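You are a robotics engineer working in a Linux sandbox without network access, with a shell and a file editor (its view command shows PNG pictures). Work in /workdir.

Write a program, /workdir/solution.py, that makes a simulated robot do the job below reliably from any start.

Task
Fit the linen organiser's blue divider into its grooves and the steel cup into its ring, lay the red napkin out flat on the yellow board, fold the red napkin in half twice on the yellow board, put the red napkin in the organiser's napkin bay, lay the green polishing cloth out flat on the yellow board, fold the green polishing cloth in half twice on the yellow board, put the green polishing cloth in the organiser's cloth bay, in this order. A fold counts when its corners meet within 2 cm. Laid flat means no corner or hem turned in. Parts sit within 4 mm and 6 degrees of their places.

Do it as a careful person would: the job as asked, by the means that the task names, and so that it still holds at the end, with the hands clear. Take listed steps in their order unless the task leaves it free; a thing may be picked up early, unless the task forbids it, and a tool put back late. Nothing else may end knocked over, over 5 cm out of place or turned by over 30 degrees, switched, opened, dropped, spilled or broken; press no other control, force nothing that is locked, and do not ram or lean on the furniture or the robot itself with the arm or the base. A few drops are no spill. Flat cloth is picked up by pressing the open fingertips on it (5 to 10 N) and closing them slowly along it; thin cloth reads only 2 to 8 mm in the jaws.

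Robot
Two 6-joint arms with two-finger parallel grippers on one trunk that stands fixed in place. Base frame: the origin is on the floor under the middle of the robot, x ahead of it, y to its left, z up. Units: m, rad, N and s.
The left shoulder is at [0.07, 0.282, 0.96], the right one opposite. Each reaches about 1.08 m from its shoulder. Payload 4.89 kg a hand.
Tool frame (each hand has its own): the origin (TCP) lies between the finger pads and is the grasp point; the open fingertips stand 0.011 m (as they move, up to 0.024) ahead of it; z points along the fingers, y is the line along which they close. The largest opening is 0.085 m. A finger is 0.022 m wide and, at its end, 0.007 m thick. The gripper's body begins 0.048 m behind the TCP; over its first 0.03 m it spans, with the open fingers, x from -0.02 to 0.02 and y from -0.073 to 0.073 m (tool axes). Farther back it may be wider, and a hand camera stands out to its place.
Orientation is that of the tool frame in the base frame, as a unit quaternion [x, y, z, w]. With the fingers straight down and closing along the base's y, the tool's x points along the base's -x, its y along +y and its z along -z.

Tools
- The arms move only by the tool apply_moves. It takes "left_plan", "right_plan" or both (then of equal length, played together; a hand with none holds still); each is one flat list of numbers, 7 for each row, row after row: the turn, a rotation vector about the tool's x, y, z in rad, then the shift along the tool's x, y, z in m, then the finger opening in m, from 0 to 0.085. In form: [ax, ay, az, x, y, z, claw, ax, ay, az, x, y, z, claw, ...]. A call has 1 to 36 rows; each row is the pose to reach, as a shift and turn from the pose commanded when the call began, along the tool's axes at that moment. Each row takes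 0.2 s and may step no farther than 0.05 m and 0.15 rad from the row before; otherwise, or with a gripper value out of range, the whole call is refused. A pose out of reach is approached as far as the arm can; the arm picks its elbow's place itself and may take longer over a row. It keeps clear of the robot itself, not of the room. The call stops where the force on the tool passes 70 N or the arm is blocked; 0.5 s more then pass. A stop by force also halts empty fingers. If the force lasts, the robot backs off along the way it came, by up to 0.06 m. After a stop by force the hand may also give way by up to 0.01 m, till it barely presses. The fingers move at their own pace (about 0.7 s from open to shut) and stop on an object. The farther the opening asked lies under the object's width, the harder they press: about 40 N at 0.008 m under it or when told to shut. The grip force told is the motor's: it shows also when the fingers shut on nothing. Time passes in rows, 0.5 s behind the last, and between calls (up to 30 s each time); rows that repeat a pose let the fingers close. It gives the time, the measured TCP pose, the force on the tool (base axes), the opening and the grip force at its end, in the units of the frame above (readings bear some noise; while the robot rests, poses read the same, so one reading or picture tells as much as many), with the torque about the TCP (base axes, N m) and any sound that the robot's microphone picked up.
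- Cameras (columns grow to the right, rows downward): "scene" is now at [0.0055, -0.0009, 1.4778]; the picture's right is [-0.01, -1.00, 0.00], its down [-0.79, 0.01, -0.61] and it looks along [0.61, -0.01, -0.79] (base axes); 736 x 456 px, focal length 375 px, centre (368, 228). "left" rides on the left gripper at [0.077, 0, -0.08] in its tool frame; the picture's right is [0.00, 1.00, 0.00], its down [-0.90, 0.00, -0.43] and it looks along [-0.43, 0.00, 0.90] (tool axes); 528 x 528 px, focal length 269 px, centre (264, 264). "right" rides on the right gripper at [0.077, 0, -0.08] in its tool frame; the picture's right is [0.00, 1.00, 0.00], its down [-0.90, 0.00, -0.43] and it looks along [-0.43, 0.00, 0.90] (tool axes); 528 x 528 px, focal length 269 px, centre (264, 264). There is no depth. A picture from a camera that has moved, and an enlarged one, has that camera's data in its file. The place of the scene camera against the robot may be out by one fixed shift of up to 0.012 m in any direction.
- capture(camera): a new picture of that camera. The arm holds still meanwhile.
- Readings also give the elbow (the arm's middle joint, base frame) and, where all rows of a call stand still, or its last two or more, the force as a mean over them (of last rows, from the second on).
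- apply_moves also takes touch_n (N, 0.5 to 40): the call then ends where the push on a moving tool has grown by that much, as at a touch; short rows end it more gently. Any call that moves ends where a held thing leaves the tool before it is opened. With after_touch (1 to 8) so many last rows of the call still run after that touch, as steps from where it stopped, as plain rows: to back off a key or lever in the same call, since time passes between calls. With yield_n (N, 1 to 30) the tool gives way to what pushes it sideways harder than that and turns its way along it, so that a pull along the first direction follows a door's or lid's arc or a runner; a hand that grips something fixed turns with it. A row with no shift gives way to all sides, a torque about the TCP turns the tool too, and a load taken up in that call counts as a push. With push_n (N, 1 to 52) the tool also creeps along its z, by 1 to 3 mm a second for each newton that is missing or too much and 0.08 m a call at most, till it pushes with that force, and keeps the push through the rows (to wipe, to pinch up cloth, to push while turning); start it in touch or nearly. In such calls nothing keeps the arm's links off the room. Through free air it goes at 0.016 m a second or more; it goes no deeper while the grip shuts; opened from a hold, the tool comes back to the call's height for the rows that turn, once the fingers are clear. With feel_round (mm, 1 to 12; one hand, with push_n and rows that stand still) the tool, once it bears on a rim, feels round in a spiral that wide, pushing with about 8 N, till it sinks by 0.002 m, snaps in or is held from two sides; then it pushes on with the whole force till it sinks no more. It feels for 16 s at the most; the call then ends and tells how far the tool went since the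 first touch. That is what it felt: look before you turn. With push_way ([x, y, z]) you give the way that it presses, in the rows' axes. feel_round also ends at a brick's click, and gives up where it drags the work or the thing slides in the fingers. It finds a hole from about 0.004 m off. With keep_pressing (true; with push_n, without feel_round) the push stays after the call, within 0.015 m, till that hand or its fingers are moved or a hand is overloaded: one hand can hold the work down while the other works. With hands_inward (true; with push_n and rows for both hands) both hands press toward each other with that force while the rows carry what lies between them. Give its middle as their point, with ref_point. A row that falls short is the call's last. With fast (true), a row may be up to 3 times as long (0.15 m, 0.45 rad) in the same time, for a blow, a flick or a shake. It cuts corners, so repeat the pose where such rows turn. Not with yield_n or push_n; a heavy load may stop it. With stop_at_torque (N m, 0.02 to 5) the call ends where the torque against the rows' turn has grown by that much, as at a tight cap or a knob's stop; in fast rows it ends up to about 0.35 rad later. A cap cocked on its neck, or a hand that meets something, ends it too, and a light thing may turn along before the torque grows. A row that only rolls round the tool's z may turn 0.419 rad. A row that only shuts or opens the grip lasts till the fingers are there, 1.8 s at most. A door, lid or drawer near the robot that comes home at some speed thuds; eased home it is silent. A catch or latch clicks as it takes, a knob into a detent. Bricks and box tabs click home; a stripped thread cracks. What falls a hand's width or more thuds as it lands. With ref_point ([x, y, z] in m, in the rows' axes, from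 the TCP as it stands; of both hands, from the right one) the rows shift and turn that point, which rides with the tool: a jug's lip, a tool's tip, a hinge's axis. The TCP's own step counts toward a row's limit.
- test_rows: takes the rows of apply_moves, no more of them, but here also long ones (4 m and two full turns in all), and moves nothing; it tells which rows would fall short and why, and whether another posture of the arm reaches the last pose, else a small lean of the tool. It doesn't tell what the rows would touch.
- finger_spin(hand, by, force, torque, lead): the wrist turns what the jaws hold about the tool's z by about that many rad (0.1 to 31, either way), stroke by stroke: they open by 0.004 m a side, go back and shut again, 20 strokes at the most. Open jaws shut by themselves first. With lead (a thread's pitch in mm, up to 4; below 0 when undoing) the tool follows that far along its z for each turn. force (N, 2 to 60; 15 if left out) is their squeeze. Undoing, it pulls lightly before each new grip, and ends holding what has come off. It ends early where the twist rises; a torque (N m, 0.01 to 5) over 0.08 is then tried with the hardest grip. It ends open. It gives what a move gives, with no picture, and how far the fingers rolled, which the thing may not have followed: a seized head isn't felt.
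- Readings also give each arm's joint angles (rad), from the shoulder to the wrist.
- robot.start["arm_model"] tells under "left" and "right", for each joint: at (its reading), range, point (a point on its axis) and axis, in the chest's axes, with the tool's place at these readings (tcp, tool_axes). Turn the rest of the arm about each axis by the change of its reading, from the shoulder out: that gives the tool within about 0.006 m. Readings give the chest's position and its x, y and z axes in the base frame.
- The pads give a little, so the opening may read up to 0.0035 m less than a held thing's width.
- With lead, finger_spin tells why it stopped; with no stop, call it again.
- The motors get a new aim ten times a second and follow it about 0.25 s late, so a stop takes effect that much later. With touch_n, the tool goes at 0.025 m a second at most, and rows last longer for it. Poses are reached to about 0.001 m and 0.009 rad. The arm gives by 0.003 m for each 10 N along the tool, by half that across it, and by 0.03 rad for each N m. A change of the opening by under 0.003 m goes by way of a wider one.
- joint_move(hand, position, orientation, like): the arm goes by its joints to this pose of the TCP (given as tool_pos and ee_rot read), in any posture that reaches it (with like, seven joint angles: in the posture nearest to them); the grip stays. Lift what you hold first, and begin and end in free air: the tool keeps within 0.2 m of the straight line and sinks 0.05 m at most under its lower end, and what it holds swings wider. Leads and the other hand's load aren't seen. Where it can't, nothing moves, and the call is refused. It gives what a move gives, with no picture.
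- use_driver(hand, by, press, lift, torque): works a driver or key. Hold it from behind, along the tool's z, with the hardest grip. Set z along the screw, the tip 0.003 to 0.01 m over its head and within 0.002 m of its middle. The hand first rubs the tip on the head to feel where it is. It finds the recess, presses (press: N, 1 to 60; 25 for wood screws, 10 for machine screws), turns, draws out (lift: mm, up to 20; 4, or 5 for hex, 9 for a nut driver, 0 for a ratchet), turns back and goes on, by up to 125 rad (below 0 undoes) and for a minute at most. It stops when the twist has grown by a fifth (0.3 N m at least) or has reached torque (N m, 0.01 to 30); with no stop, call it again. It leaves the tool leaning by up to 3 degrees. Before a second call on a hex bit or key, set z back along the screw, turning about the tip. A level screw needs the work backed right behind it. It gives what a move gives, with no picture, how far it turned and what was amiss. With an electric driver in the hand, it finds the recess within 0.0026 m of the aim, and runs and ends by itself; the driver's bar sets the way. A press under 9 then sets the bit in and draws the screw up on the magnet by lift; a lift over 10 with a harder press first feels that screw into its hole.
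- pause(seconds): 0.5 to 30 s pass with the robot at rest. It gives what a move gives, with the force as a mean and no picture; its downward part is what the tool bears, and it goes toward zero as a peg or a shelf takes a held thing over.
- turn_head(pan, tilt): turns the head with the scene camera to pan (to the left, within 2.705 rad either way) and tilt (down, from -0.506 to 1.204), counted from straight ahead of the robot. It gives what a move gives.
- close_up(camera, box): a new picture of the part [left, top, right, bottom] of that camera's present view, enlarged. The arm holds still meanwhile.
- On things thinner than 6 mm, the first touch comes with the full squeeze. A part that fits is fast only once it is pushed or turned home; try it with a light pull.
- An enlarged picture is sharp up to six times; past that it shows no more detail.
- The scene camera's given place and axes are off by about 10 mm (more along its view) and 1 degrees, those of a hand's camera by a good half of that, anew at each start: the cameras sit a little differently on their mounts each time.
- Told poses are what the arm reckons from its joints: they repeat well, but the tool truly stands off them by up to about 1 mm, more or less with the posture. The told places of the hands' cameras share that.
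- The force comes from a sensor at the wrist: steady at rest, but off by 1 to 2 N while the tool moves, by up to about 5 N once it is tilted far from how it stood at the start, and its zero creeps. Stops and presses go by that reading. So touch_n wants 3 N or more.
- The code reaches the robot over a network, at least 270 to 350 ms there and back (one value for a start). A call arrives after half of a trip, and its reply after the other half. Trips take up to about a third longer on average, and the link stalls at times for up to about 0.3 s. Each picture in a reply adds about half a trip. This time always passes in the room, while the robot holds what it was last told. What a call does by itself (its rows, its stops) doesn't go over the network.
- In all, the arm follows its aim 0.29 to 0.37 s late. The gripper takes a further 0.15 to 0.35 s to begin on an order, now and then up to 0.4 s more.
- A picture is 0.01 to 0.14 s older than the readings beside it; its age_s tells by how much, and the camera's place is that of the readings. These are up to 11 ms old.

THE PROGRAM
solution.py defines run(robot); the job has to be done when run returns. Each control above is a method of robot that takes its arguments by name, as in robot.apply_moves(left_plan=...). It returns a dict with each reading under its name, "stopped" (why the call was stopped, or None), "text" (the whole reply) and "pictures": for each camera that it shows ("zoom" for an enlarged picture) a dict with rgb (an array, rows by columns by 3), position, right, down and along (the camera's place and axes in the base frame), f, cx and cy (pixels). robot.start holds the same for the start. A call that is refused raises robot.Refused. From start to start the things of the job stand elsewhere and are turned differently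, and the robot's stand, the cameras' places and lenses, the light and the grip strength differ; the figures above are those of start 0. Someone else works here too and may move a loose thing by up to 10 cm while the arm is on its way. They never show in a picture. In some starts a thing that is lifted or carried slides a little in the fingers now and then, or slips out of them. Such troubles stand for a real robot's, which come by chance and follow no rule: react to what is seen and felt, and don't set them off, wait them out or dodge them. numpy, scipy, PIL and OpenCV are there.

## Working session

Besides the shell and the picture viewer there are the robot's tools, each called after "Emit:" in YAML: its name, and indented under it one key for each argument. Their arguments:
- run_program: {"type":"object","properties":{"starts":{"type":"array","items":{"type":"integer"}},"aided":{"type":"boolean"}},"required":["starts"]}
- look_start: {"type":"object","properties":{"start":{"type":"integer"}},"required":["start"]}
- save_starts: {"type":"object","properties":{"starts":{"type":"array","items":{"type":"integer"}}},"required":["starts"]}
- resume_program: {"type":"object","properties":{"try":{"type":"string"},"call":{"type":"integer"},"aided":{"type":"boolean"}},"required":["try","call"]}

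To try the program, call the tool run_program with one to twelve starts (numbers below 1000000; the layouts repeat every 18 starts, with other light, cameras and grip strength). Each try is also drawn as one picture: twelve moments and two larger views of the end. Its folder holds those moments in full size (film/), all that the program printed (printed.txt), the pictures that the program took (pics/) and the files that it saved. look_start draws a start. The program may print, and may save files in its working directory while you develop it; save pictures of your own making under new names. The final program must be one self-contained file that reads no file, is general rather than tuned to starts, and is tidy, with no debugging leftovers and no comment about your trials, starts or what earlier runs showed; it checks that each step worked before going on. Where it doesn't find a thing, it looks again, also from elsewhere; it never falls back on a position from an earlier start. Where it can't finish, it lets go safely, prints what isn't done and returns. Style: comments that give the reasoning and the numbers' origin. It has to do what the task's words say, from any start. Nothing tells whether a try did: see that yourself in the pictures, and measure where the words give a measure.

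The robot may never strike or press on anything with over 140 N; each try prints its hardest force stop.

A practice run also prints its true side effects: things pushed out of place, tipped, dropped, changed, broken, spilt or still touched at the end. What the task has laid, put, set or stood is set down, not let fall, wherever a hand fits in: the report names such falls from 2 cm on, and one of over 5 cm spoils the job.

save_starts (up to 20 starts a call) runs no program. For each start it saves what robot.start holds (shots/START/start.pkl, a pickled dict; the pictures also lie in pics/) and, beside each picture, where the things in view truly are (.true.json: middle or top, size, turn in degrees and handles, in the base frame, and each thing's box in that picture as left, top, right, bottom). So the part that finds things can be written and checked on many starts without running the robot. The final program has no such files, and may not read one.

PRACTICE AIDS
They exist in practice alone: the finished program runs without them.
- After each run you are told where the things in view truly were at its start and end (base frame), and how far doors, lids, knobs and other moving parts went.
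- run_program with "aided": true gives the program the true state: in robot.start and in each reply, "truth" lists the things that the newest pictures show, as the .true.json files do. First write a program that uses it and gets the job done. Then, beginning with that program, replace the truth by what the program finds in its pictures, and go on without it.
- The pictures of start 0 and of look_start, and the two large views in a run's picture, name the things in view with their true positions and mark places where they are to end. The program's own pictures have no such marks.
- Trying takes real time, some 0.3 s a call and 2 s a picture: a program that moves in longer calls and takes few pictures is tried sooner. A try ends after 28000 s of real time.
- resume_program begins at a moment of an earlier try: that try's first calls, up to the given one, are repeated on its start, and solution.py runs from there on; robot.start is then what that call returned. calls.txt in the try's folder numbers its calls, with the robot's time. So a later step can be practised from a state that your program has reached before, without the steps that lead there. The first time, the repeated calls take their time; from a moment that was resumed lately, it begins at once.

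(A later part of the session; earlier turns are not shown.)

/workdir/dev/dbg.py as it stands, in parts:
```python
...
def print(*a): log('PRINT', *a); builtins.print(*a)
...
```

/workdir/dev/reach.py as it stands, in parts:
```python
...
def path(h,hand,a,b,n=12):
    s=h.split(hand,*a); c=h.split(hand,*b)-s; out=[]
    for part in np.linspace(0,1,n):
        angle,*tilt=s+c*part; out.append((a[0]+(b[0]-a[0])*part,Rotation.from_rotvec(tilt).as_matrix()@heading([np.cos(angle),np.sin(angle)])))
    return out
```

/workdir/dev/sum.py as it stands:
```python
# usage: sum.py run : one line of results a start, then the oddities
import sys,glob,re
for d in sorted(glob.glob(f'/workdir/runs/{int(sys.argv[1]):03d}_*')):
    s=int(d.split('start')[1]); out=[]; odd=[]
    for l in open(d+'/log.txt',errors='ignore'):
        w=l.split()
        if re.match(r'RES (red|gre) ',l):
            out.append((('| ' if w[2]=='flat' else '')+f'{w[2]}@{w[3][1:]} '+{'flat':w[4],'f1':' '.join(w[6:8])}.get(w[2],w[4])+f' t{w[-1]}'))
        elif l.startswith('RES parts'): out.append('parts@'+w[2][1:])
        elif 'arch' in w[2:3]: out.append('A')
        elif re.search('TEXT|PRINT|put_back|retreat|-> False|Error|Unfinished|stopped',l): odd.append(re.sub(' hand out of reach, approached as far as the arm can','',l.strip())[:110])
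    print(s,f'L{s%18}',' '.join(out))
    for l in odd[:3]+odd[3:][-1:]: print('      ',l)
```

Emit:
run_program:
  starts: [290,294,295,296,297,258,253,255,260,254,298,300]
  aided: true

```text
start 290: the program ran to its end; ended at 885 s after 345 calls; force stops 0; side effects: none; picture: runs/100_start290/film.png
truly, at the start (base frame, m): divider middle [0.832, 0.082, 0.773], turned -40.0 degrees; straw cup middle [0.745, 0.177, 0.775], turned 142.0 degrees; red napkin middle [0.439, 0.084, 0.739], its own corners [[0.259, 0.099, 0.727], [0.435, -0.075, 0.702], [0.61, 0.069, 0.748], [0.449, 0.258, 0.741]], 100% lying open; yellow board top [0.686, -0.045, 0.744], turned -45.0 degrees; organiser's napkin bay top [0.834, -0.264, 0.745], turned -45.0 degrees; green polishing cloth middle [0.578, 0.249, 0.739], its own corners [[0.409, 0.26, 0.698], [0.542, 0.069, 0.741], [0.756, 0.22, 0.741], [0.603, 0.429, 0.732]], 100% lying open; organiser's cloth bay top [0.957, -0.141, 0.745], turned -45.0 degrees; linen organiser middle [0.875, -0.182, 0.757], turned -45.0 degrees; divider rest middle [0.832, 0.082, 0.75], turned -40.0 degrees; measure leaflet middle [0.92, 0.494, 0.873], turned 45.0 degrees
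truly, at the end (base frame, m): divider middle [0.896, -0.203, 0.772], turned -45.0 degrees; straw cup middle [0.916, -0.018, 0.78], turned 133.0 degrees; red napkin middle [0.827, -0.26, 0.748], its own corners [[0.917, -0.263, 0.747], [0.911, -0.262, 0.748], [0.905, -0.256, 0.75], [0.907, -0.258, 0.746]], 28% lying open; yellow board top [0.686, -0.045, 0.744], turned -45.0 degrees; organiser's napkin bay top [0.834, -0.264, 0.745], turned -45.0 degrees; green polishing cloth middle [0.963, -0.149, 0.75], its own corners [[0.962, -0.058, 0.748], [0.966, -0.062, 0.751], [0.959, -0.066, 0.752], [0.959, -0.067, 0.746]], 28% lying open; organiser's cloth bay top [0.957, -0.141, 0.745], turned -45.0 degrees; linen organiser middle [0.875, -0.182, 0.757], turned -45.0 degrees

start 294: the program ran to its end; ended at 848 s after 326 calls; force stops 0; side effects: none; picture: runs/100_start294/film.png
truly, at the start (base frame, m): divider middle [0.799, 0.198, 0.773], turned -44.0 degrees; straw cup middle [0.707, 0.283, 0.775], turned 127.0 degrees; red napkin middle [0.408, 0.184, 0.739], its own corners [[0.239, 0.186, 0.706], [0.419, 0.014, 0.717], [0.58, 0.193, 0.748], [0.394, 0.358, 0.74]], 100% lying open; yellow board top [0.651, 0.061, 0.744], turned -45.0 degrees; organiser's napkin bay top [0.799, -0.158, 0.745], turned -45.0 degrees; green polishing cloth middle [0.553, 0.373, 0.739], its own corners [[0.373, 0.362, 0.711], [0.542, 0.189, 0.743], [0.733, 0.37, 0.741], [0.561, 0.546, 0.715]], 99% lying open; organiser's cloth bay top [0.922, -0.035, 0.745], turned -45.0 degrees; measure leaflet middle [0.885, 0.6, 0.873], turned 45.0 degrees; divider rest middle [0.799, 0.198, 0.75], turned -44.0 degrees; linen organiser middle [0.84, -0.076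, 0.757], turned -45.0 degrees
truly, at the end (base frame, m): divider middle [0.862, -0.097, 0.772], turned -45.0 degrees; straw cup middle [0.881, 0.087, 0.78], turned 118.0 degrees; red napkin middle [0.792, -0.154, 0.748], its own corners [[0.882, -0.155, 0.747], [0.875, -0.157, 0.748], [0.869, -0.15, 0.752], [0.872, -0.15, 0.746]], 28% lying open; yellow board top [0.651, 0.061, 0.744], turned -45.0 degrees; organiser's napkin bay top [0.799, -0.158, 0.745], turned -45.0 degrees; green polishing cloth middle [0.923, -0.035, 0.749], its own corners [[0.915, 0.058, 0.748], [0.921, 0.043, 0.761], [0.912, 0.045, 0.758], [0.92, 0.051, 0.746]], 27% lying open; organiser's cloth bay top [0.923, -0.035, 0.745], turned -45.0 degrees; linen organiser middle [0.84, -0.076, 0.757], turned -45.0 degrees

start 295: the program ran to its end; ended at 919 s after 357 calls; force stops 0; side effects: none; picture: runs/100_start295/film.png
truly, at the start (base frame, m): divider middle [0.829, -0.052, 0.773], turned -42.0 degrees; straw cup middle [0.739, 0.035, 0.775], turned 137.0 degrees; red napkin middle [0.437, -0.04, 0.739], its own corners [[0.266, -0.015, 0.711], [0.409, -0.199, 0.705], [0.606, -0.074, 0.749], [0.467, 0.133, 0.741]], 100% lying open; yellow board top [0.686, -0.187, 0.744], turned -45.0 degrees; organiser's napkin bay top [0.834, -0.406, 0.745], turned -45.0 degrees; green polishing cloth middle [0.591, 0.119, 0.74], its own corners [[0.413, 0.13, 0.707], [0.561, -0.063, 0.742], [0.771, 0.095, 0.741], [0.61, 0.292, 0.717]], 100% lying open; organiser's cloth bay top [0.957, -0.283, 0.745], turned -45.0 degrees
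truly, at the end (base frame, m): divider middle [0.896, -0.344, 0.772], turned -45.0 degrees; straw cup middle [0.915, -0.159, 0.78], turned 126.0 degrees; red napkin middle [0.826, -0.401, 0.749], its own corners [[0.914, -0.398, 0.747], [0.911, -0.405, 0.748], [0.901, -0.401, 0.752], [0.905, -0.394, 0.746]], 28% lying open; yellow board top [0.686, -0.187, 0.744], turned -45.0 degrees; organiser's napkin bay top [0.834, -0.406, 0.745], turned -45.0 degrees; green polishing cloth middle [0.968, -0.287, 0.753], its own corners [[0.96, -0.198, 0.747], [0.975, -0.208, 0.749], [0.965, -0.202, 0.75], [0.967, -0.206, 0.746]], 27% lying open; organiser's cloth bay top [0.957, -0.283, 0.745], turned -45.0 degrees; linen organiser middle [0.875, -0.324, 0.757], turned -45.0 degrees

start 296: the program ran to its end; ended at 986 s after 381 calls; force stops 0; side effects: none; picture: runs/100_start296/film.png
truly, at the start (base frame, m): divider middle [0.911, 0.092, 0.773], turned -51.0 degrees; straw cup middle [0.788, 0.189, 0.775], turned 136.0 degrees; red napkin middle [0.517, 0.116, 0.74], its own corners [[0.341, 0.119, 0.717], [0.5, -0.06, 0.739], [0.69, 0.106, 0.741], [0.527, 0.288, 0.729]], 100% lying open; yellow board top [0.757, -0.045, 0.744], turned -45.0 degrees; organiser's napkin bay top [0.905, -0.264, 0.745], turned -45.0 degrees; green polishing cloth middle [0.656, 0.266, 0.739], its own corners [[0.473, 0.259, 0.716], [0.647, 0.082, 0.742], [0.837, 0.263, 0.741], [0.666, 0.436, 0.71]], 100% lying open; organiser's cloth bay top [1.028, -0.141, 0.745], turned -45.0 degrees; measure leaflet middle [0.991, 0.494, 0.873], turned 45.0 degrees
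truly, at the end (base frame, m): divider middle [0.969, -0.203, 0.772], turned -45.0 degrees; straw cup middle [0.989, -0.017, 0.78], turned 125.0 degrees; red napkin middle [0.899, -0.262, 0.749], its own corners [[0.988, -0.264, 0.746], [0.983, -0.268, 0.747], [0.977, -0.263, 0.751], [0.978, -0.257, 0.746]], 27% lying open; yellow board top [0.757, -0.045, 0.744], turned -45.0 degrees; organiser's napkin bay top [0.906, -0.264, 0.745], turned -45.0 degrees; green polishing cloth middle [1.036, -0.153, 0.75], its own corners [[1.039, -0.062, 0.748], [1.045, -0.066, 0.75], [1.039, -0.07, 0.751], [1.04, -0.07, 0.746]], 27% lying open; organiser's cloth bay top [1.03, -0.141, 0.745], turned -45.0 degrees; linen organiser middle [0.947, -0.182, 0.757], turned -45.0 degrees

start 297: the program ran to its end; ended at 935 s after 370 calls; force stops 0; side effects: none; picture: runs/100_start297/film.png
truly, at the start (base frame, m): divider middle [0.881, 0.128, 0.773], turned -49.0 degrees; straw cup middle [0.762, 0.244, 0.775], turned 134.0 degrees; red napkin middle [0.473, 0.136, 0.74], its own corners [[0.292, 0.144, 0.733], [0.462, -0.035, 0.721], [0.646, 0.126, 0.746], [0.481, 0.31, 0.736]], 100% lying open; yellow board top [0.721, -0.01, 0.744], turned -45.0 degrees; organiser's napkin bay top [0.87, -0.229, 0.745], turned -45.0 degrees; green polishing cloth middle [0.612, 0.293, 0.739], its own corners [[0.424, 0.276, 0.73], [0.62, 0.11, 0.745], [0.792, 0.307, 0.741], [0.611, 0.458, 0.703]], 99% lying open; organiser's cloth bay top [0.993, -0.106, 0.745], turned -45.0 degrees
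truly, at the end (base frame, m): divider middle [0.931, -0.167, 0.772], turned -45.0 degrees; straw cup middle [0.952, 0.017, 0.78], turned 145.0 degrees; red napkin middle [0.863, -0.224, 0.748], its own corners [[0.954, -0.223, 0.746], [0.947, -0.225, 0.747], [0.938, -0.218, 0.751], [0.943, -0.216, 0.746]], 28% lying open; yellow board top [0.721, -0.01, 0.744], turned -45.0 degrees; organiser's napkin bay top [0.87, -0.229, 0.745], turned -45.0 degrees; green polishing cloth middle [1.002, -0.111, 0.749], its own corners [[0.997, -0.018, 0.748], [1.005, -0.025, 0.749], [0.997, -0.029, 0.75], [0.999, -0.026, 0.746]], 29% lying open; organiser's cloth bay top [0.993, -0.106, 0.745], turned -45.0 degrees; linen organiser middle [0.911, -0.147, 0.757], turned -45.0 degrees

start 258: the program ran to its end; ended at 895 s after 345 calls; force stops 0; side effects: none; picture: runs/100_start258/film.png
truly, at the start (base frame, m): divider middle [0.799, 0.198, 0.773], turned -44.0 degrees; straw cup middle [0.707, 0.283, 0.775], turned 127.0 degrees; red napkin middle [0.408, 0.184, 0.739], its own corners [[0.239, 0.186, 0.706], [0.419, 0.014, 0.717], [0.58, 0.193, 0.748], [0.394, 0.358, 0.74]], 100% lying open; yellow board top [0.651, 0.061, 0.744], turned -45.0 degrees; organiser's napkin bay top [0.799, -0.158, 0.745], turned -45.0 degrees; green polishing cloth middle [0.553, 0.373, 0.739], its own corners [[0.373, 0.362, 0.711], [0.542, 0.189, 0.743], [0.733, 0.37, 0.741], [0.561, 0.546, 0.715]], 99% lying open; organiser's cloth bay top [0.922, -0.035, 0.745], turned -45.0 degrees; measure leaflet middle [0.885, 0.6, 0.873], turned 45.0 degrees; divider rest middle [0.799, 0.198, 0.75], turned -44.0 degrees; linen organiser middle [0.84, -0.076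, 0.757], turned -45.0 degrees; valve spring middle [0.933, 0.24, 0.763], turned 135.0 degrees; plunger middle [0.99, 0.297, 0.777], turned 135.0 degrees
truly, at the end (base frame, m): divider middle [0.861, -0.098, 0.772], turned -45.0 degrees; straw cup middle [0.881, 0.088, 0.78], turned 130.0 degrees; red napkin middle [0.791, -0.151, 0.748], its own corners [[0.88, -0.155, 0.747], [0.877, -0.16, 0.748], [0.868, -0.154, 0.753], [0.869, -0.151, 0.746]], 29% lying open; yellow board top [0.651, 0.061, 0.744], turned -45.0 degrees; organiser's napkin bay top [0.799, -0.158, 0.745], turned -45.0 degrees; green polishing cloth middle [0.932, -0.039, 0.749], its own corners [[0.923, 0.054, 0.748], [0.935, 0.045, 0.749], [0.926, 0.042, 0.751], [0.926, 0.047, 0.746]], 29% lying open; organiser's cloth bay top [0.922, -0.035, 0.745], turned -45.0 degrees; linen organiser middle [0.84, -0.076, 0.757], turned -45.0 degrees

start 253: the program ran to its end; ended at 974 s after 380 calls; force stops 0; side effects: none; picture: runs/100_start253/film.png
truly, at the start (base frame, m): divider middle [0.868, 0.121, 0.773], turned -44.0 degrees; straw cup middle [0.769, 0.215, 0.775], turned 140.0 degrees; red napkin middle [0.487, 0.099, 0.738], its own corners [[0.322, 0.108, 0.701], [0.502, -0.064, 0.709], [0.659, 0.104, 0.745], [0.476, 0.273, 0.741]], 96% lying open; yellow board top [0.721, -0.01, 0.744], turned -45.0 degrees; organiser's napkin bay top [0.87, -0.229, 0.745], turned -45.0 degrees; green polishing cloth middle [0.625, 0.293, 0.74], its own corners [[0.435, 0.277, 0.734], [0.632, 0.109, 0.747], [0.806, 0.306, 0.741], [0.618, 0.464, 0.711]], 100% lying open; organiser's cloth bay top [0.993, -0.106, 0.745], turned -45.0 degrees
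truly, at the end (base frame, m): divider middle [0.934, -0.167, 0.772], turned -45.0 degrees; straw cup middle [0.952, 0.019, 0.78], turned 16.0 degrees; red napkin middle [0.861, -0.221, 0.748], its own corners [[0.949, -0.224, 0.747], [0.946, -0.229, 0.748], [0.942, -0.224, 0.75], [0.939, -0.22, 0.746]], 29% lying open; yellow board top [0.721, -0.01, 0.744], turned -45.0 degrees; organiser's napkin bay top [0.871, -0.229, 0.745], turned -45.0 degrees; green polishing cloth middle [1.007, -0.105, 0.753], its own corners [[1.005, -0.016, 0.747], [1.01, -0.02, 0.749], [1.002, -0.024, 0.751], [1.004, -0.027, 0.746]], 26% lying open; organiser's cloth bay top [0.994, -0.106, 0.745], turned -45.0 degrees; linen organiser middle [0.911, -0.146, 0.757], turned -45.0 degrees

start 255: the program ran to its end; ended at 938 s after 353 calls; force stops 0; side effects: none; picture: runs/100_start255/film.png
truly, at the start (base frame, m): divider middle [0.796, 0.122, 0.773], turned -44.0 degrees; straw cup middle [0.684, 0.228, 0.775], turned 147.0 degrees; red napkin middle [0.421, 0.115, 0.74], its own corners [[0.251, 0.095, 0.709], [0.443, -0.061, 0.74], [0.592, 0.143, 0.746], [0.39, 0.287, 0.74]], 100% lying open; yellow board top [0.651, -0.01, 0.744], turned -45.0 degrees; organiser's napkin bay top [0.799, -0.229, 0.745], turned -45.0 degrees; green polishing cloth middle [0.553, 0.311, 0.738], its own corners [[0.377, 0.292, 0.707], [0.549, 0.128, 0.742], [0.733, 0.314, 0.741], [0.562, 0.476, 0.703]], 98% lying open; organiser's cloth bay top [0.922, -0.106, 0.745], turned -45.0 degrees; measure leaflet middle [0.885, 0.529, 0.873], turned 45.0 degrees; linen organiser middle [0.84, -0.147, 0.757], turned -45.0 degrees
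truly, at the end (base frame, m): divider middle [0.861, -0.168, 0.772], turned -45.0 degrees; straw cup middle [0.88, 0.016, 0.78], turned 152.0 degrees; red napkin middle [0.79, -0.228, 0.75], its own corners [[0.879, -0.224, 0.746], [0.868, -0.234, 0.748], [0.868, -0.229, 0.75], [0.875, -0.221, 0.746]], 27% lying open; yellow board top [0.651, -0.01, 0.744], turned -45.0 degrees; organiser's napkin bay top [0.799, -0.229, 0.745], turned -45.0 degrees; green polishing cloth middle [0.932, -0.11, 0.749], its own corners [[0.929, -0.019, 0.748], [0.933, -0.023, 0.749], [0.926, -0.026, 0.75], [0.93, -0.025, 0.746]], 28% lying open; organiser's cloth bay top [0.922, -0.106, 0.745], turned -45.0 degrees; linen organiser middle [0.84, -0.147, 0.757], turned -45.0 degrees

start 260: the program ran to its end; ended at 919 s after 351 calls; force stops 0; side effects: none; picture: runs/100_start260/film.png
truly, at the start (base frame, m): divider middle [0.911, 0.092, 0.773], turned -51.0 degrees; straw cup middle [0.788, 0.189, 0.775], turned 136.0 degrees; red napkin middle [0.517, 0.116, 0.74], its own corners [[0.341, 0.119, 0.717], [0.5, -0.06, 0.739], [0.69, 0.106, 0.741], [0.527, 0.288, 0.729]], 100% lying open; yellow board top [0.757, -0.045, 0.744], turned -45.0 degrees; organiser's napkin bay top [0.905, -0.264, 0.745], turned -45.0 degrees; green polishing cloth middle [0.656, 0.266, 0.739], its own corners [[0.473, 0.259, 0.716], [0.647, 0.082, 0.742], [0.837, 0.263, 0.741], [0.666, 0.436, 0.71]], 100% lying open; organiser's cloth bay top [1.028, -0.141, 0.745], turned -45.0 degrees; linen organiser middle [0.946, -0.182, 0.757], turned -45.0 degrees
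truly, at the end (base frame, m): divider middle [0.967, -0.204, 0.772], turned -45.0 degrees; straw cup middle [0.986, -0.017, 0.78], turned 125.0 degrees; red napkin middle [0.896, -0.26, 0.748], its own corners [[0.986, -0.264, 0.746], [0.98, -0.269, 0.747], [0.973, -0.262, 0.749], [0.976, -0.261, 0.746]], 29% lying open; yellow board top [0.757, -0.045, 0.744], turned -45.0 degrees; organiser's napkin bay top [0.905, -0.265, 0.745], turned -45.0 degrees; green polishing cloth middle [1.039, -0.143, 0.751], its own corners [[1.036, -0.052, 0.748], [1.041, -0.057, 0.749], [1.035, -0.062, 0.75], [1.036, -0.063, 0.746]], 28% lying open; organiser's cloth bay top [1.028, -0.142, 0.745], turned -45.0 degrees; linen organiser middle [0.945, -0.182, 0.757], turned -45.0 degrees

start 254: the program ran to its end; ended at 938 s after 361 calls; force stops 0; side effects: none; picture: runs/100_start254/film.png
truly, at the start (base frame, m): divider middle [0.832, 0.082, 0.773], turned -40.0 degrees; straw cup middle [0.745, 0.177, 0.775], turned 142.0 degrees; red napkin middle [0.439, 0.084, 0.739], its own corners [[0.259, 0.099, 0.727], [0.435, -0.075, 0.702], [0.61, 0.069, 0.748], [0.449, 0.258, 0.741]], 100% lying open; yellow board top [0.686, -0.045, 0.744], turned -45.0 degrees; organiser's napkin bay top [0.834, -0.264, 0.745], turned -45.0 degrees; green polishing cloth middle [0.578, 0.249, 0.739], its own corners [[0.409, 0.26, 0.698], [0.542, 0.069, 0.741], [0.756, 0.22, 0.741], [0.603, 0.429, 0.732]], 100% lying open; organiser's cloth bay top [0.957, -0.141, 0.745], turned -45.0 degrees; linen organiser middle [0.875, -0.182, 0.757], turned -45.0 degrees; divider rest middle [0.832, 0.082, 0.75], turned -40.0 degrees
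truly, at the end (base frame, m): divider middle [0.9, -0.208, 0.772], turned -47.0 degrees; straw cup middle [0.927, -0.024, 0.78], turned 176.0 degrees; red napkin middle [0.827, -0.266, 0.749], its own corners [[0.913, -0.272, 0.746], [0.912, -0.274, 0.747], [0.907, -0.268, 0.749], [0.906, -0.266, 0.746]], 27% lying open; yellow board top [0.686, -0.045, 0.744], turned -45.0 degrees; organiser's napkin bay top [0.837, -0.267, 0.745], turned -47.0 degrees; green polishing cloth middle [0.968, -0.152, 0.749], its own corners [[0.963, -0.06, 0.748], [0.968, -0.066, 0.749], [0.958, -0.071, 0.751], [0.966, -0.066, 0.746]], 27% lying open; organiser's cloth bay top [0.963, -0.148, 0.745], turned -47.0 degrees; linen organiser middle [0.88, -0.186, 0.757], turned -47.0 degrees

start 298: the program ran to its end; ended at 919 s after 347 calls; force stops 0; side effects: none; picture: runs/100_start298/film.png
truly, at the start (base frame, m): divider middle [0.873, 0.197, 0.773], turned -35.0 degrees; straw cup middle [0.781, 0.291, 0.775], turned 131.0 degrees; red napkin middle [0.486, 0.181, 0.74], its own corners [[0.324, 0.174, 0.699], [0.504, 0.006, 0.732], [0.657, 0.204, 0.747], [0.459, 0.354, 0.74]], 100% lying open; yellow board top [0.721, 0.061, 0.744], turned -45.0 degrees; organiser's napkin bay top [0.87, -0.158, 0.745], turned -45.0 degrees; green polishing cloth middle [0.616, 0.353, 0.74], its own corners [[0.426, 0.345, 0.734], [0.615, 0.169, 0.746], [0.797, 0.359, 0.741], [0.61, 0.532, 0.724]], 100% lying open; organiser's cloth bay top [0.993, -0.035, 0.745], turned -45.0 degrees; linen organiser middle [0.91, -0.076, 0.757], turned -45.0 degrees
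truly, at the end (base frame, m): divider middle [0.932, -0.096, 0.772], turned -45.0 degrees; straw cup middle [0.952, 0.087, 0.78], turned 133.0 degrees; red napkin middle [0.865, -0.155, 0.748], its own corners [[0.954, -0.153, 0.746], [0.948, -0.157, 0.747], [0.941, -0.153, 0.754], [0.945, -0.146, 0.746]], 28% lying open; yellow board top [0.721, 0.061, 0.744], turned -45.0 degrees; organiser's napkin bay top [0.87, -0.158, 0.745], turned -45.0 degrees; green polishing cloth middle [1.004, -0.038, 0.753], its own corners [[1.0, 0.054, 0.747], [1.007, 0.048, 0.749], [0.997, 0.044, 0.751], [1.002, 0.042, 0.746]], 27% lying open; organiser's cloth bay top [0.993, -0.035, 0.745], turned -45.0 degrees; linen organiser middle [0.911, -0.076, 0.757], turned -45.0 degrees

start 300: the program ran to its end; ended at 930 s after 353 calls; force stops 0; side effects: none; picture: runs/100_start300/film.png
truly, at the start (base frame, m): divider middle [0.795, 0.131, 0.773], turned -45.0 degrees; straw cup middle [0.759, 0.242, 0.775], turned -103.0 degrees; red napkin middle [0.402, 0.125, 0.739], its own corners [[0.22, 0.147, 0.735], [0.391, -0.031, 0.699], [0.573, 0.101, 0.748], [0.421, 0.298, 0.741]], 100% lying open; yellow board top [0.651, -0.01, 0.744], turned -45.0 degrees; organiser's napkin bay top [0.799, -0.229, 0.745], turned -45.0 degrees; green polishing cloth middle [0.574, 0.277, 0.741], its own corners [[0.384, 0.278, 0.742], [0.566, 0.093, 0.749], [0.756, 0.274, 0.741], [0.573, 0.459, 0.736]], 100% lying open; organiser's cloth bay top [0.922, -0.106, 0.745], turned -45.0 degrees; divider rest middle [0.795, 0.131, 0.75], turned -45.0 degrees; measure leaflet middle [0.885, 0.529, 0.873], turned 45.0 degrees; linen organiser middle [0.84, -0.147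, 0.757], turned -45.0 degrees; valve spring middle [0.933, 0.17, 0.763], turned 135.0 degrees
truly, at the end (base frame, m): divider middle [0.861, -0.168, 0.772], turned -45.0 degrees; straw cup middle [0.882, 0.016, 0.78], turned -95.0 degrees; red napkin middle [0.791, -0.223, 0.748], its own corners [[0.882, -0.226, 0.746], [0.876, -0.228, 0.747], [0.868, -0.221, 0.749], [0.87, -0.218, 0.746]], 28% lying open; yellow board top [0.651, -0.01, 0.744], turned -45.0 degrees; organiser's napkin bay top [0.799, -0.23, 0.745], turned -45.0 degrees; green polishing cloth middle [0.921, -0.108, 0.749], its own corners [[0.908, -0.016, 0.747], [0.917, -0.023, 0.75], [0.909, -0.027, 0.751], [0.913, -0.022, 0.746]], 28% lying open; organiser's cloth bay top [0.922, -0.107, 0.745], turned -45.0 degrees; linen organiser middle [0.84, -0.148, 0.757], turned -45.0 degrees
```

```bash
cd /workdir; python3 dev/sum.py 100 | cut -c1-200; python3 dev/aim2.py 100
```

```text
253 L1 parts@161 | flat@187 249 t3 f1@214 -1,-4 -4,1 t15 f2@241 6 t21 bay@265 12 t17 | flat@296 255 t8 f1@323 -6,2 -10,-4 t17 f2@350 13 t25 bay@379 11 t36
       c103 TEXT stopped in row 11 (left hand): the held thing left the tool; the commanded pose is now the measured 
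254 L2 parts@142 | flat@174 248 t3 f1@201 -2,-2 -3,-1 t15 f2@228 7 t24 bay@252 10 t22 | flat@277 256 t7 f1@304 0,-6 -6,0 t15 f2@331 8 t23 bay@360 12 t17
255 L3 parts@127 | flat@160 245 t6 f1@187 0,1 -2,2 t16 f2@220 16 t30 bay@244 15 t28 | flat@269 256 t7 f1@296 2,-6 -1,3 t16 f2@323 10 t24 bay@352 8 t19
258 L6 parts@125 | flat@158 245 t5 f1@185 -1,-1 -1,-1 t15 f2@212 11 t19 bay@236 13 t18 | flat@261 254 t7 f1@288 1,-4 -4,4 t16 f2@315 12 t25 bay@344 15 t24
260 L8 parts@127 | flat@164 249 t4 f1@191 1,-4 -1,2 t15 f2@218 7 t22 bay@242 13 t19 | flat@267 252 t8 f1@294 -5,-1 -9,-4 t16 f2@321 9 t23 bay@350 11 t27
290 L2 parts@125 | flat@158 248 t6 f1@185 0,-1 -1,5 t17 f2@212 11 t24 bay@236 14 t20 | flat@261 250 t13 f1@288 -6,0 -10,6 t19 f2@315 12 t28 bay@344 10 t23
294 L6 parts@106 | flat@139 248 t7 f1@166 0,-3 -3,4 t15 f2@193 11 t22 bay@217 15 t21 | flat@242 249 t10 f1@269 2,-8 -11,2 t17 f2@296 24 t24 bay@325 21 t20
295 L7 parts@125 | flat@158 246 t7 f1@185 -1,-1 -1,-1 t16 f2@212 11 t26 bay@236 14 t22 | flat@261 255 t7 f1@288 2,-2 -3,8 t17 f2@327 22 t33 bay@356 18 t35
       c38 TEXT left: row 11 (row 11: joint 3 at its end (1 is at the shoulder); short by 0.01 m and 0.0 rad)
       c86 TEXT left: row 3 (row 3: joint 3 at its end (1 is at the shoulder); short by 0.01 m and 0.0 rad)
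       c292 TEXT stopped in row 2 (right hand): the held thing left the tool; the commanded pose is now the measured 
296 L8 parts@126 | flat@163 248 t5 f1@190 -3,0 -2,2 t15 f2@217 8 t24 bay@241 12 t22 | flat@271 256 t5 f1@298 -4,-1 -6,-3 t16 f2@325 13 t35 bay@380 9 t23
       c84 TEXT left: row 3 (row 3: joint 3 at its end (1 is at the shoulder); short by 0.01 m and 0.0 rad)
       916 c357 retreat green -> None
297 L9 parts@150 | flat@183 247 t6 f1@210 -4,1 -3,3 t16 f2@237 12 t25 bay@261 17 t20 | flat@286 254 t6 f1@313 1,-6 -1,4 t15 f2@340 11 t25 bay@369 11 t24
298 L10 parts@127 | flat@160 248 t6 f1@187 -2,2 -3,4 t16 f2@214 12 t25 bay@238 15 t24 | flat@263 256 t7 f1@290 -5,2 -8,1 t17 f2@317 10 t26 bay@346 12 t29
300 L12 parts@134 | flat@167 247 t6 f1@194 -3,-3 -2,1 t15 f2@221 9 t23 bay@245 15 t21 | flat@269 260 t2 f1@296 1,-4 -2,2 t16 f2@323 8 t25 bay@352 12 t24
red 100 290 d10  -6 d23  -6 f2 11 -5,4 -3,-2 -3,-6 t 24 gaps [4.2] lay -4,11 0,6 0,0 bay 14 20
red 100 297 d10  -6 d23  -2 f2 12 -2,8 3,2 3,-2 t 25 gaps [3.6] lay -3,13 4,9 6,2 bay 17 20
red 100 294 d10  -4 d23  -5 f2 11 -6,4 0,0 -2,-5 t 22 gaps [3.9] lay -4,11 3,7 3,1 bay 15 21
red 100 300 d10  -4 d23  -2 f2 9 -5,5 -2,1 -1,-2 t 23 gaps [3.6] lay -3,14 3,11 4,4 bay 15 21
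red 100 298 d10  -2 d23  -2 f2 12 -1,6 5,4 4,-2 t 25 gaps [3.2] lay -2,12 6,10 8,5 bay 15 24
red 100 254 d10   0 d23   2 f2 7 -3,5 -4,5 -2,2 t 24 gaps [4.1] lay -1,9 1,10 0,1 bay 10 22
red 100 255 d10   0 d23   0 f2 16 0,2 15,2 12,0 t 30 gaps [3.5] lay -1,6 14,6 11,1 bay 15 28
red 100 260 d10   0 d23  -2 f2 7 -6,3 -1,3 -1,-2 t 22 gaps [3.2] lay -5,9 3,9 4,2 bay 13 19
red 100 253 d10   1 d23   3 f2 6 -4,4 0,5 0,3 t 21 gaps [2.9] lay -5,11 1,11 1,6 bay 12 17
red 100 296 d10   2 d23   4 f2 8 -4,5 3,7 4,4 t 24 gaps [4.0] lay -2,13 5,12 7,7 bay 12 22
red 100 258 d10   3 d23  -1 f2 11 -5,5 -1,8 2,-1 t 19 gaps [2.7] lay -5,11 0,11 3,3 bay 13 18
red 100 295 d10   3 d23   3 f2 11 -3,5 2,8 6,3 t 26 gaps [4.0] lay -4,9 3,12 8,4 bay 14 22
gre 100 294 d10 -12 d23 -10 f2 24 -9,-3 6,-15 -1,-10 t 24 gaps [3.5] lay -8,2 5,-2 -1,-7 bay 21 20
gre 100 254 d10  -4 d23  -4 f2 8 -5,2 1,-2 0,-4 t 23 gaps [4.8] lay -6,2 2,2 -3,-6 bay 12 17
gre 100 298 d10  -3 d23   3 f2 10 -1,8 7,5 6,3 t 26 gaps [4.5] lay -9,8 0,8 -4,0 bay 12 29
gre 100 260 d10  -1 d23   4 f2 9 -2,6 4,5 6,4 t 23 gaps [4.4] lay -8,8 -1,9 -1,1 bay 11 27
gre 100 290 d10  -1 d23   9 f2 12 -1,8 1,7 5,9 t 28 gaps [4.2] lay -4,8 1,10 -1,3 bay 10 23
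gre 100 300 d10  -1 d23  -3 f2 8 -5,2 2,1 0,-3 t 25 gaps [3.6] lay -8,1 4,4 1,-4 bay 12 24
gre 100 253 d10   1 d23   8 f2 13 0,9 7,10 9,8 t 25 gaps [3.6] lay -6,9 0,10 -4,1 bay 11 36
gre 100 258 d10   1 d23  -3 f2 12 -5,1 7,2 3,-3 t 25 gaps [4.1] lay -7,3 8,7 3,-1 bay 15 24
gre 100 297 d10   1 d23  -1 f2 11 -6,2 4,3 2,-1 t 25 gaps [3.9] lay -7,4 4,6 0,0 bay 11 24
gre 100 255 d10   4 d23   0 f2 10 -6,0 4,4 2,0 t 24 gaps [4.5] lay -5,4 1,5 -1,-3 bay 8 19
gre 100 295 d10   4 d23   4 f2 22 -5,0 17,4 7,4 t 33 gaps [3.6] lay -10,1 7,4 -2,2 bay 18 35
gre 100 296 d10   5 d23  11 f2 13 -2,6 4,11 6,11 t 35 gaps [7.2, 4.5] lay -7,6 1,7 -1,1 bay 9 23
```

```bash
cd /workdir; for s in 294 295; do echo == $s; awk '/RES red bay/,/RES gre f2/' runs/100_start$s/log.txt | cut -c1-150; done;  echo == 255; awk '/RES red f1/,/RES red f2/' runs/100_start255/log.txt | cut -c1-150; echo == 300; awk '/RES gre flat/,/RES gre f2/' runs/100_start300/log.txt | cut -c1-150
```

```text
== 294
RES red bay c217 15 7,4 3,-2 -6,-2 -4,0 top 21
     seen -404,13 -169,4 -161,272 -399,270
  c223 sweep -402,5,-9 -164,68,-1 -146,253,-3 -404,268,-9 top 12 l 3.1
  c226 sweep -287,-51,-3 -73,2,3 -59,228,-3 -318,211,-3 top 17
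 581 c227 hop [-187.0,18.9,0.0] -0.03038 -1 ((0 -0.005 0.04) (0.07 -0.05 0.04) (0.1 -0.035 0.012) (0.105 -0.035 0.004)) -> True
     seen -300,-60 -47,5 -63,225 -326,209
  c233 slide -302,-126,-3 -49,-112,1 -43,135,1 -303,138,-3 top 11
     seen -313,-132 -46,-108 -44,132 -310,137
  c240 slide -124,-121,1 132,-113,1 140,136,1 -119,142,1 top 10
     seen -125,-119 130,-113 141,133 -116,142
RES gre flat c242 249 358 top 10
  c246 slide -116,-200,-13 137,-186,-3 146,55,1 -114,60,1 top 11
     seen -125,-207 137,-190 146,53 -110,60
  c253 scoop -113,-202,15 137,-189,-5 144,55,1 -116,55,1 top 15 l 2.0
     gap after grip 0.0094
  c258 scoop -113,-191,27 138,-200,3 142,50,1 -118,49,1 top 27 l 1.6 r 9.4
     seen -119,-63 -8,-68 -2,7 -117,30
     seen -23,-73 141,-57 141,24 -25,26
  c264 placed -117,-55,35 128,-40,22 142,-58,1 -119,-61,1 top 35 l 1.6 r 2.0
  c266 draw_out -116,-69,2 132,-56,2 142,-58,1 -118,-61,1 top 17
     seen -117,-67 140,-59 151,68 -121,68
RES gre f1 c269 8 11 2,-8 -11,2 top 17
  c282 slide -139,62,2 -124,-189,-9 -129,-191,-14 -131,64,1 top 17
     seen -128,-205 0,-210 -11,69 -139,60
  c289 scoop -138,57,2 -123,-194,-5 -128,-199,-8 -131,59,1 top 17 l 3.1
  c291 placed -139,57,2 -126,47,18 -133,52,21 -130,60,1 top 38 l 2.3
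  c293 draw_out -139,57,2 -124,45,17 -131,50,23 -130,60,1 top 24
     seen -140,-69 -7,-62 -14,68 -140,59
RES gre f2 c296 24 -8,4 7,-8 0,-3 1,7 top 24
== 295
RES red bay c236 14 3,5 6,-2 -4,-6 -6,2 top 22
     seen -409,22 -176,-11 -140,254 -407,249
  c242 sweep -415,26,-28 -171,34,-3 -135,249,-3 -391,284,-15 top 12 l 2.7
  c245 sweep -306,-66,-3 -56,-22,1 -83,229,-3 -341,195,-3 top 11
 630 c246 hop [-191.0,3.7,0.0] -0.1371 -1 ((0 -0.005 0.04) (0.074 -0.05 0.04) (0.104 -0.035 0.012) (0.109 -0.035 0.004)) -> True
     seen -316,-74 -58,-23 -84,224 -347,194
  c252 slide -315,-140,-3 -63,-121,1 -68,135,1 -326,123,-3 top 9
     seen -325,-147 -64,-119 -68,135 -334,123
  c259 slide -115,-135,1 139,-122,1 138,136,1 -122,127,1 top 7
     seen -117,-135 138,-122 136,137 -122,128
RES gre flat c261 255 361 top 7
  c265 slide -117,-197,-11 139,-193,-14 149,60,1 -111,63,1 top 6
     seen -126,-204 133,-200 148,59 -109,63
  c272 scoop -113,-199,13 140,-194,-15 145,60,1 -115,58,1 top 13 l 2.0
  c277 scoop -115,-190,24 140,-195,6 143,59,1 -117,54,1 top 24 l 2.0 r 2.0
     seen -124,-73 22,-82 11,25 -119,30
     seen -30,-80 137,-76 142,31 -27,27
  c283 placed -120,-64,32 135,-61,29 136,-77,1 -124,-72,1 top 32 l 1.6 r 1.6
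  c285 draw_out -122,-74,2 133,-68,3 136,-77,1 -124,-72,1 top 17
     seen -125,-72 134,-77 145,54 -122,61
RES gre f1 c288 3 9 2,-2 -3,8 top 17
     c292 TEXT stopped in row 2 (right hand): the held thing left the tool; the commanded pose is now the measured one
  c301 slide -126,61,3 -122,-196,-4 -130,-198,-10 -122,61,1 top 15
     seen -132,-205 9,-209 4,55 -126,64
  c307 slide -134,61,3 -127,-195,-3 -135,-197,-9 -130,61,1 top 16
     seen -147,-194 3,-207 -3,55 -135,64
  c313 slide -136,62,3 -122,-194,-3 -131,-197,-9 -133,61,1 top 16
     seen -144,-193 7,-204 -6,60 -136,65
  c320 scoop -137,60,3 -122,-196,4 -131,-199,2 -133,61,1 top 16 l 2.7
  c322 placed -138,58,3 -114,63,9 -124,63,18 -133,58,1 top 34 l 2.4
  c324 draw_out -138,58,3 -116,63,3 -126,63,4 -133,58,1 top 33
     seen -151,-61 -14,-63 -3,74 -138,60
RES gre f2 c327 22 -10,-2 12,2 2,2 -5,-2 top 33
== 255
RES red f1 c187 1 3 0,1 -2,2 top 16
  c200 slide -122,52,1 -123,-195,-8 -124,-194,-15 -122,49,1 top 14
     seen -123,-191 -1,-196 3,44 -119,55
  c206 slide -136,53,2 -124,-195,-7 -128,-195,-14 -135,50,1 top 14
     seen -123,-194 -2,-190 -13,50 -137,53
  c213 scoop -136,51,2 -125,-197,1 -127,-200,-2 -136,49,1 top 14 l 2.9
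  c215 placed -137,51,2 -121,51,10 -127,47,22 -136,49,1 top 38 l 1.9
  c217 draw_out -137,51,2 -122,51,3 -124,49,5 -136,49,1 top 30
     seen -150,-71 -19,-70 -10,60 -136,53
RES red f2 c220 16 -7,1 8,1 5,-1 -7,-1 top 30
== 300
RES gre flat c269 260 367 top 2
  c273 slide -120,-197,-9 141,-194,-15 144,64,1 -115,64,1 top 2
     seen -129,-204 136,-202 145,62 -112,65
  c280 scoop -116,-199,10 142,-194,-16 141,64,1 -118,59,1 top 10 l 2.0
  c285 scoop -118,-189,21 139,-200,13 143,58,1 -117,57,1 top 21 l 2.0 r 2.0
     seen -118,-74 10,-80 -6,20 -117,30
     seen -26,-84 142,-70 143,31 -24,27
  c291 placed -117,-67,31 139,-60,33 141,-71,1 -119,-73,1 top 33 l 1.6 r 2.0
  c293 draw_out -118,-76,2 139,-68,3 141,-70,1 -119,-73,1 top 16
     seen -118,-76 142,-69 143,63 -122,58
RES gre f1 c296 4 4 1,-4 -2,2 top 16
  c309 slide -129,62,3 -122,-194,-6 -125,-194,-9 -124,62,1 top 13
     seen -130,-206 18,-195 1,67 -130,63
  c316 scoop -129,58,3 -120,-199,1 -123,-200,-1 -124,57,1 top 14 l 2.8
  c318 placed -130,60,3 -122,57,18 -124,56,18 -124,59,1 top 31 l 2.4
  c320 draw_out -130,60,3 -122,59,5 -125,55,6 -125,58,1 top 25
     seen -133,-69 -2,-65 5,69 -127,62
RES gre f2 c323 8 -4,2 3,1 1,-3 1,0 top 25
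```

```bash
cd /workdir; python3 - <<'E'
from PIL import Image, ImageDraw
import glob,os
def row(run,lo,hi):
    return [f for f in sorted(glob.glob(f'runs/{run}/pics/*_right.png'))][lo:hi]
for r in ('100_start294','100_start295'):
    print([os.path.basename(f)[:-4] for f in sorted(glob.glob(f'runs/{r}/pics/*.png'))][-18:])
W=370
s=Image.new('RGB',(W*4,W*3))
A=row('100_start294',-11,-5); A=[A[0],A[1],A[3],A[4],A[5]]
B=row('100_start295',-13,-5); B=[B[0],B[1]]+B[3:]
for i,f in enumerate(A+B):
    im=Image.open(f).convert('RGB').crop((104,20,444,360)).resize((W,W),Image.LANCZOS)
    ImageDraw.Draw(im).text((3,3),f[14:17]+' '+os.path.basename(f),fill=(255,255,0)); s.paste(im,((i%4)*W,(i//4)*W))
s.save('sheets/b.png')
E
```

```text
['244_right', '258_right', '261_left', '271_left', '277_left', '285_right', '291_right', '306_left', '307_right', '314_right', '330_right', '343_right', '345_right', '347_right', '349_right', '355_right', '362_right', '373_right']
['283_left', '292_left', '299_left', '306_right', '313_right', '328_left', '329_right', '335_right', '351_right', '357_right', '364_right', '376_right', '379_right', '381_right', '383_right', '389_right', '395_right', '407_right']
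```

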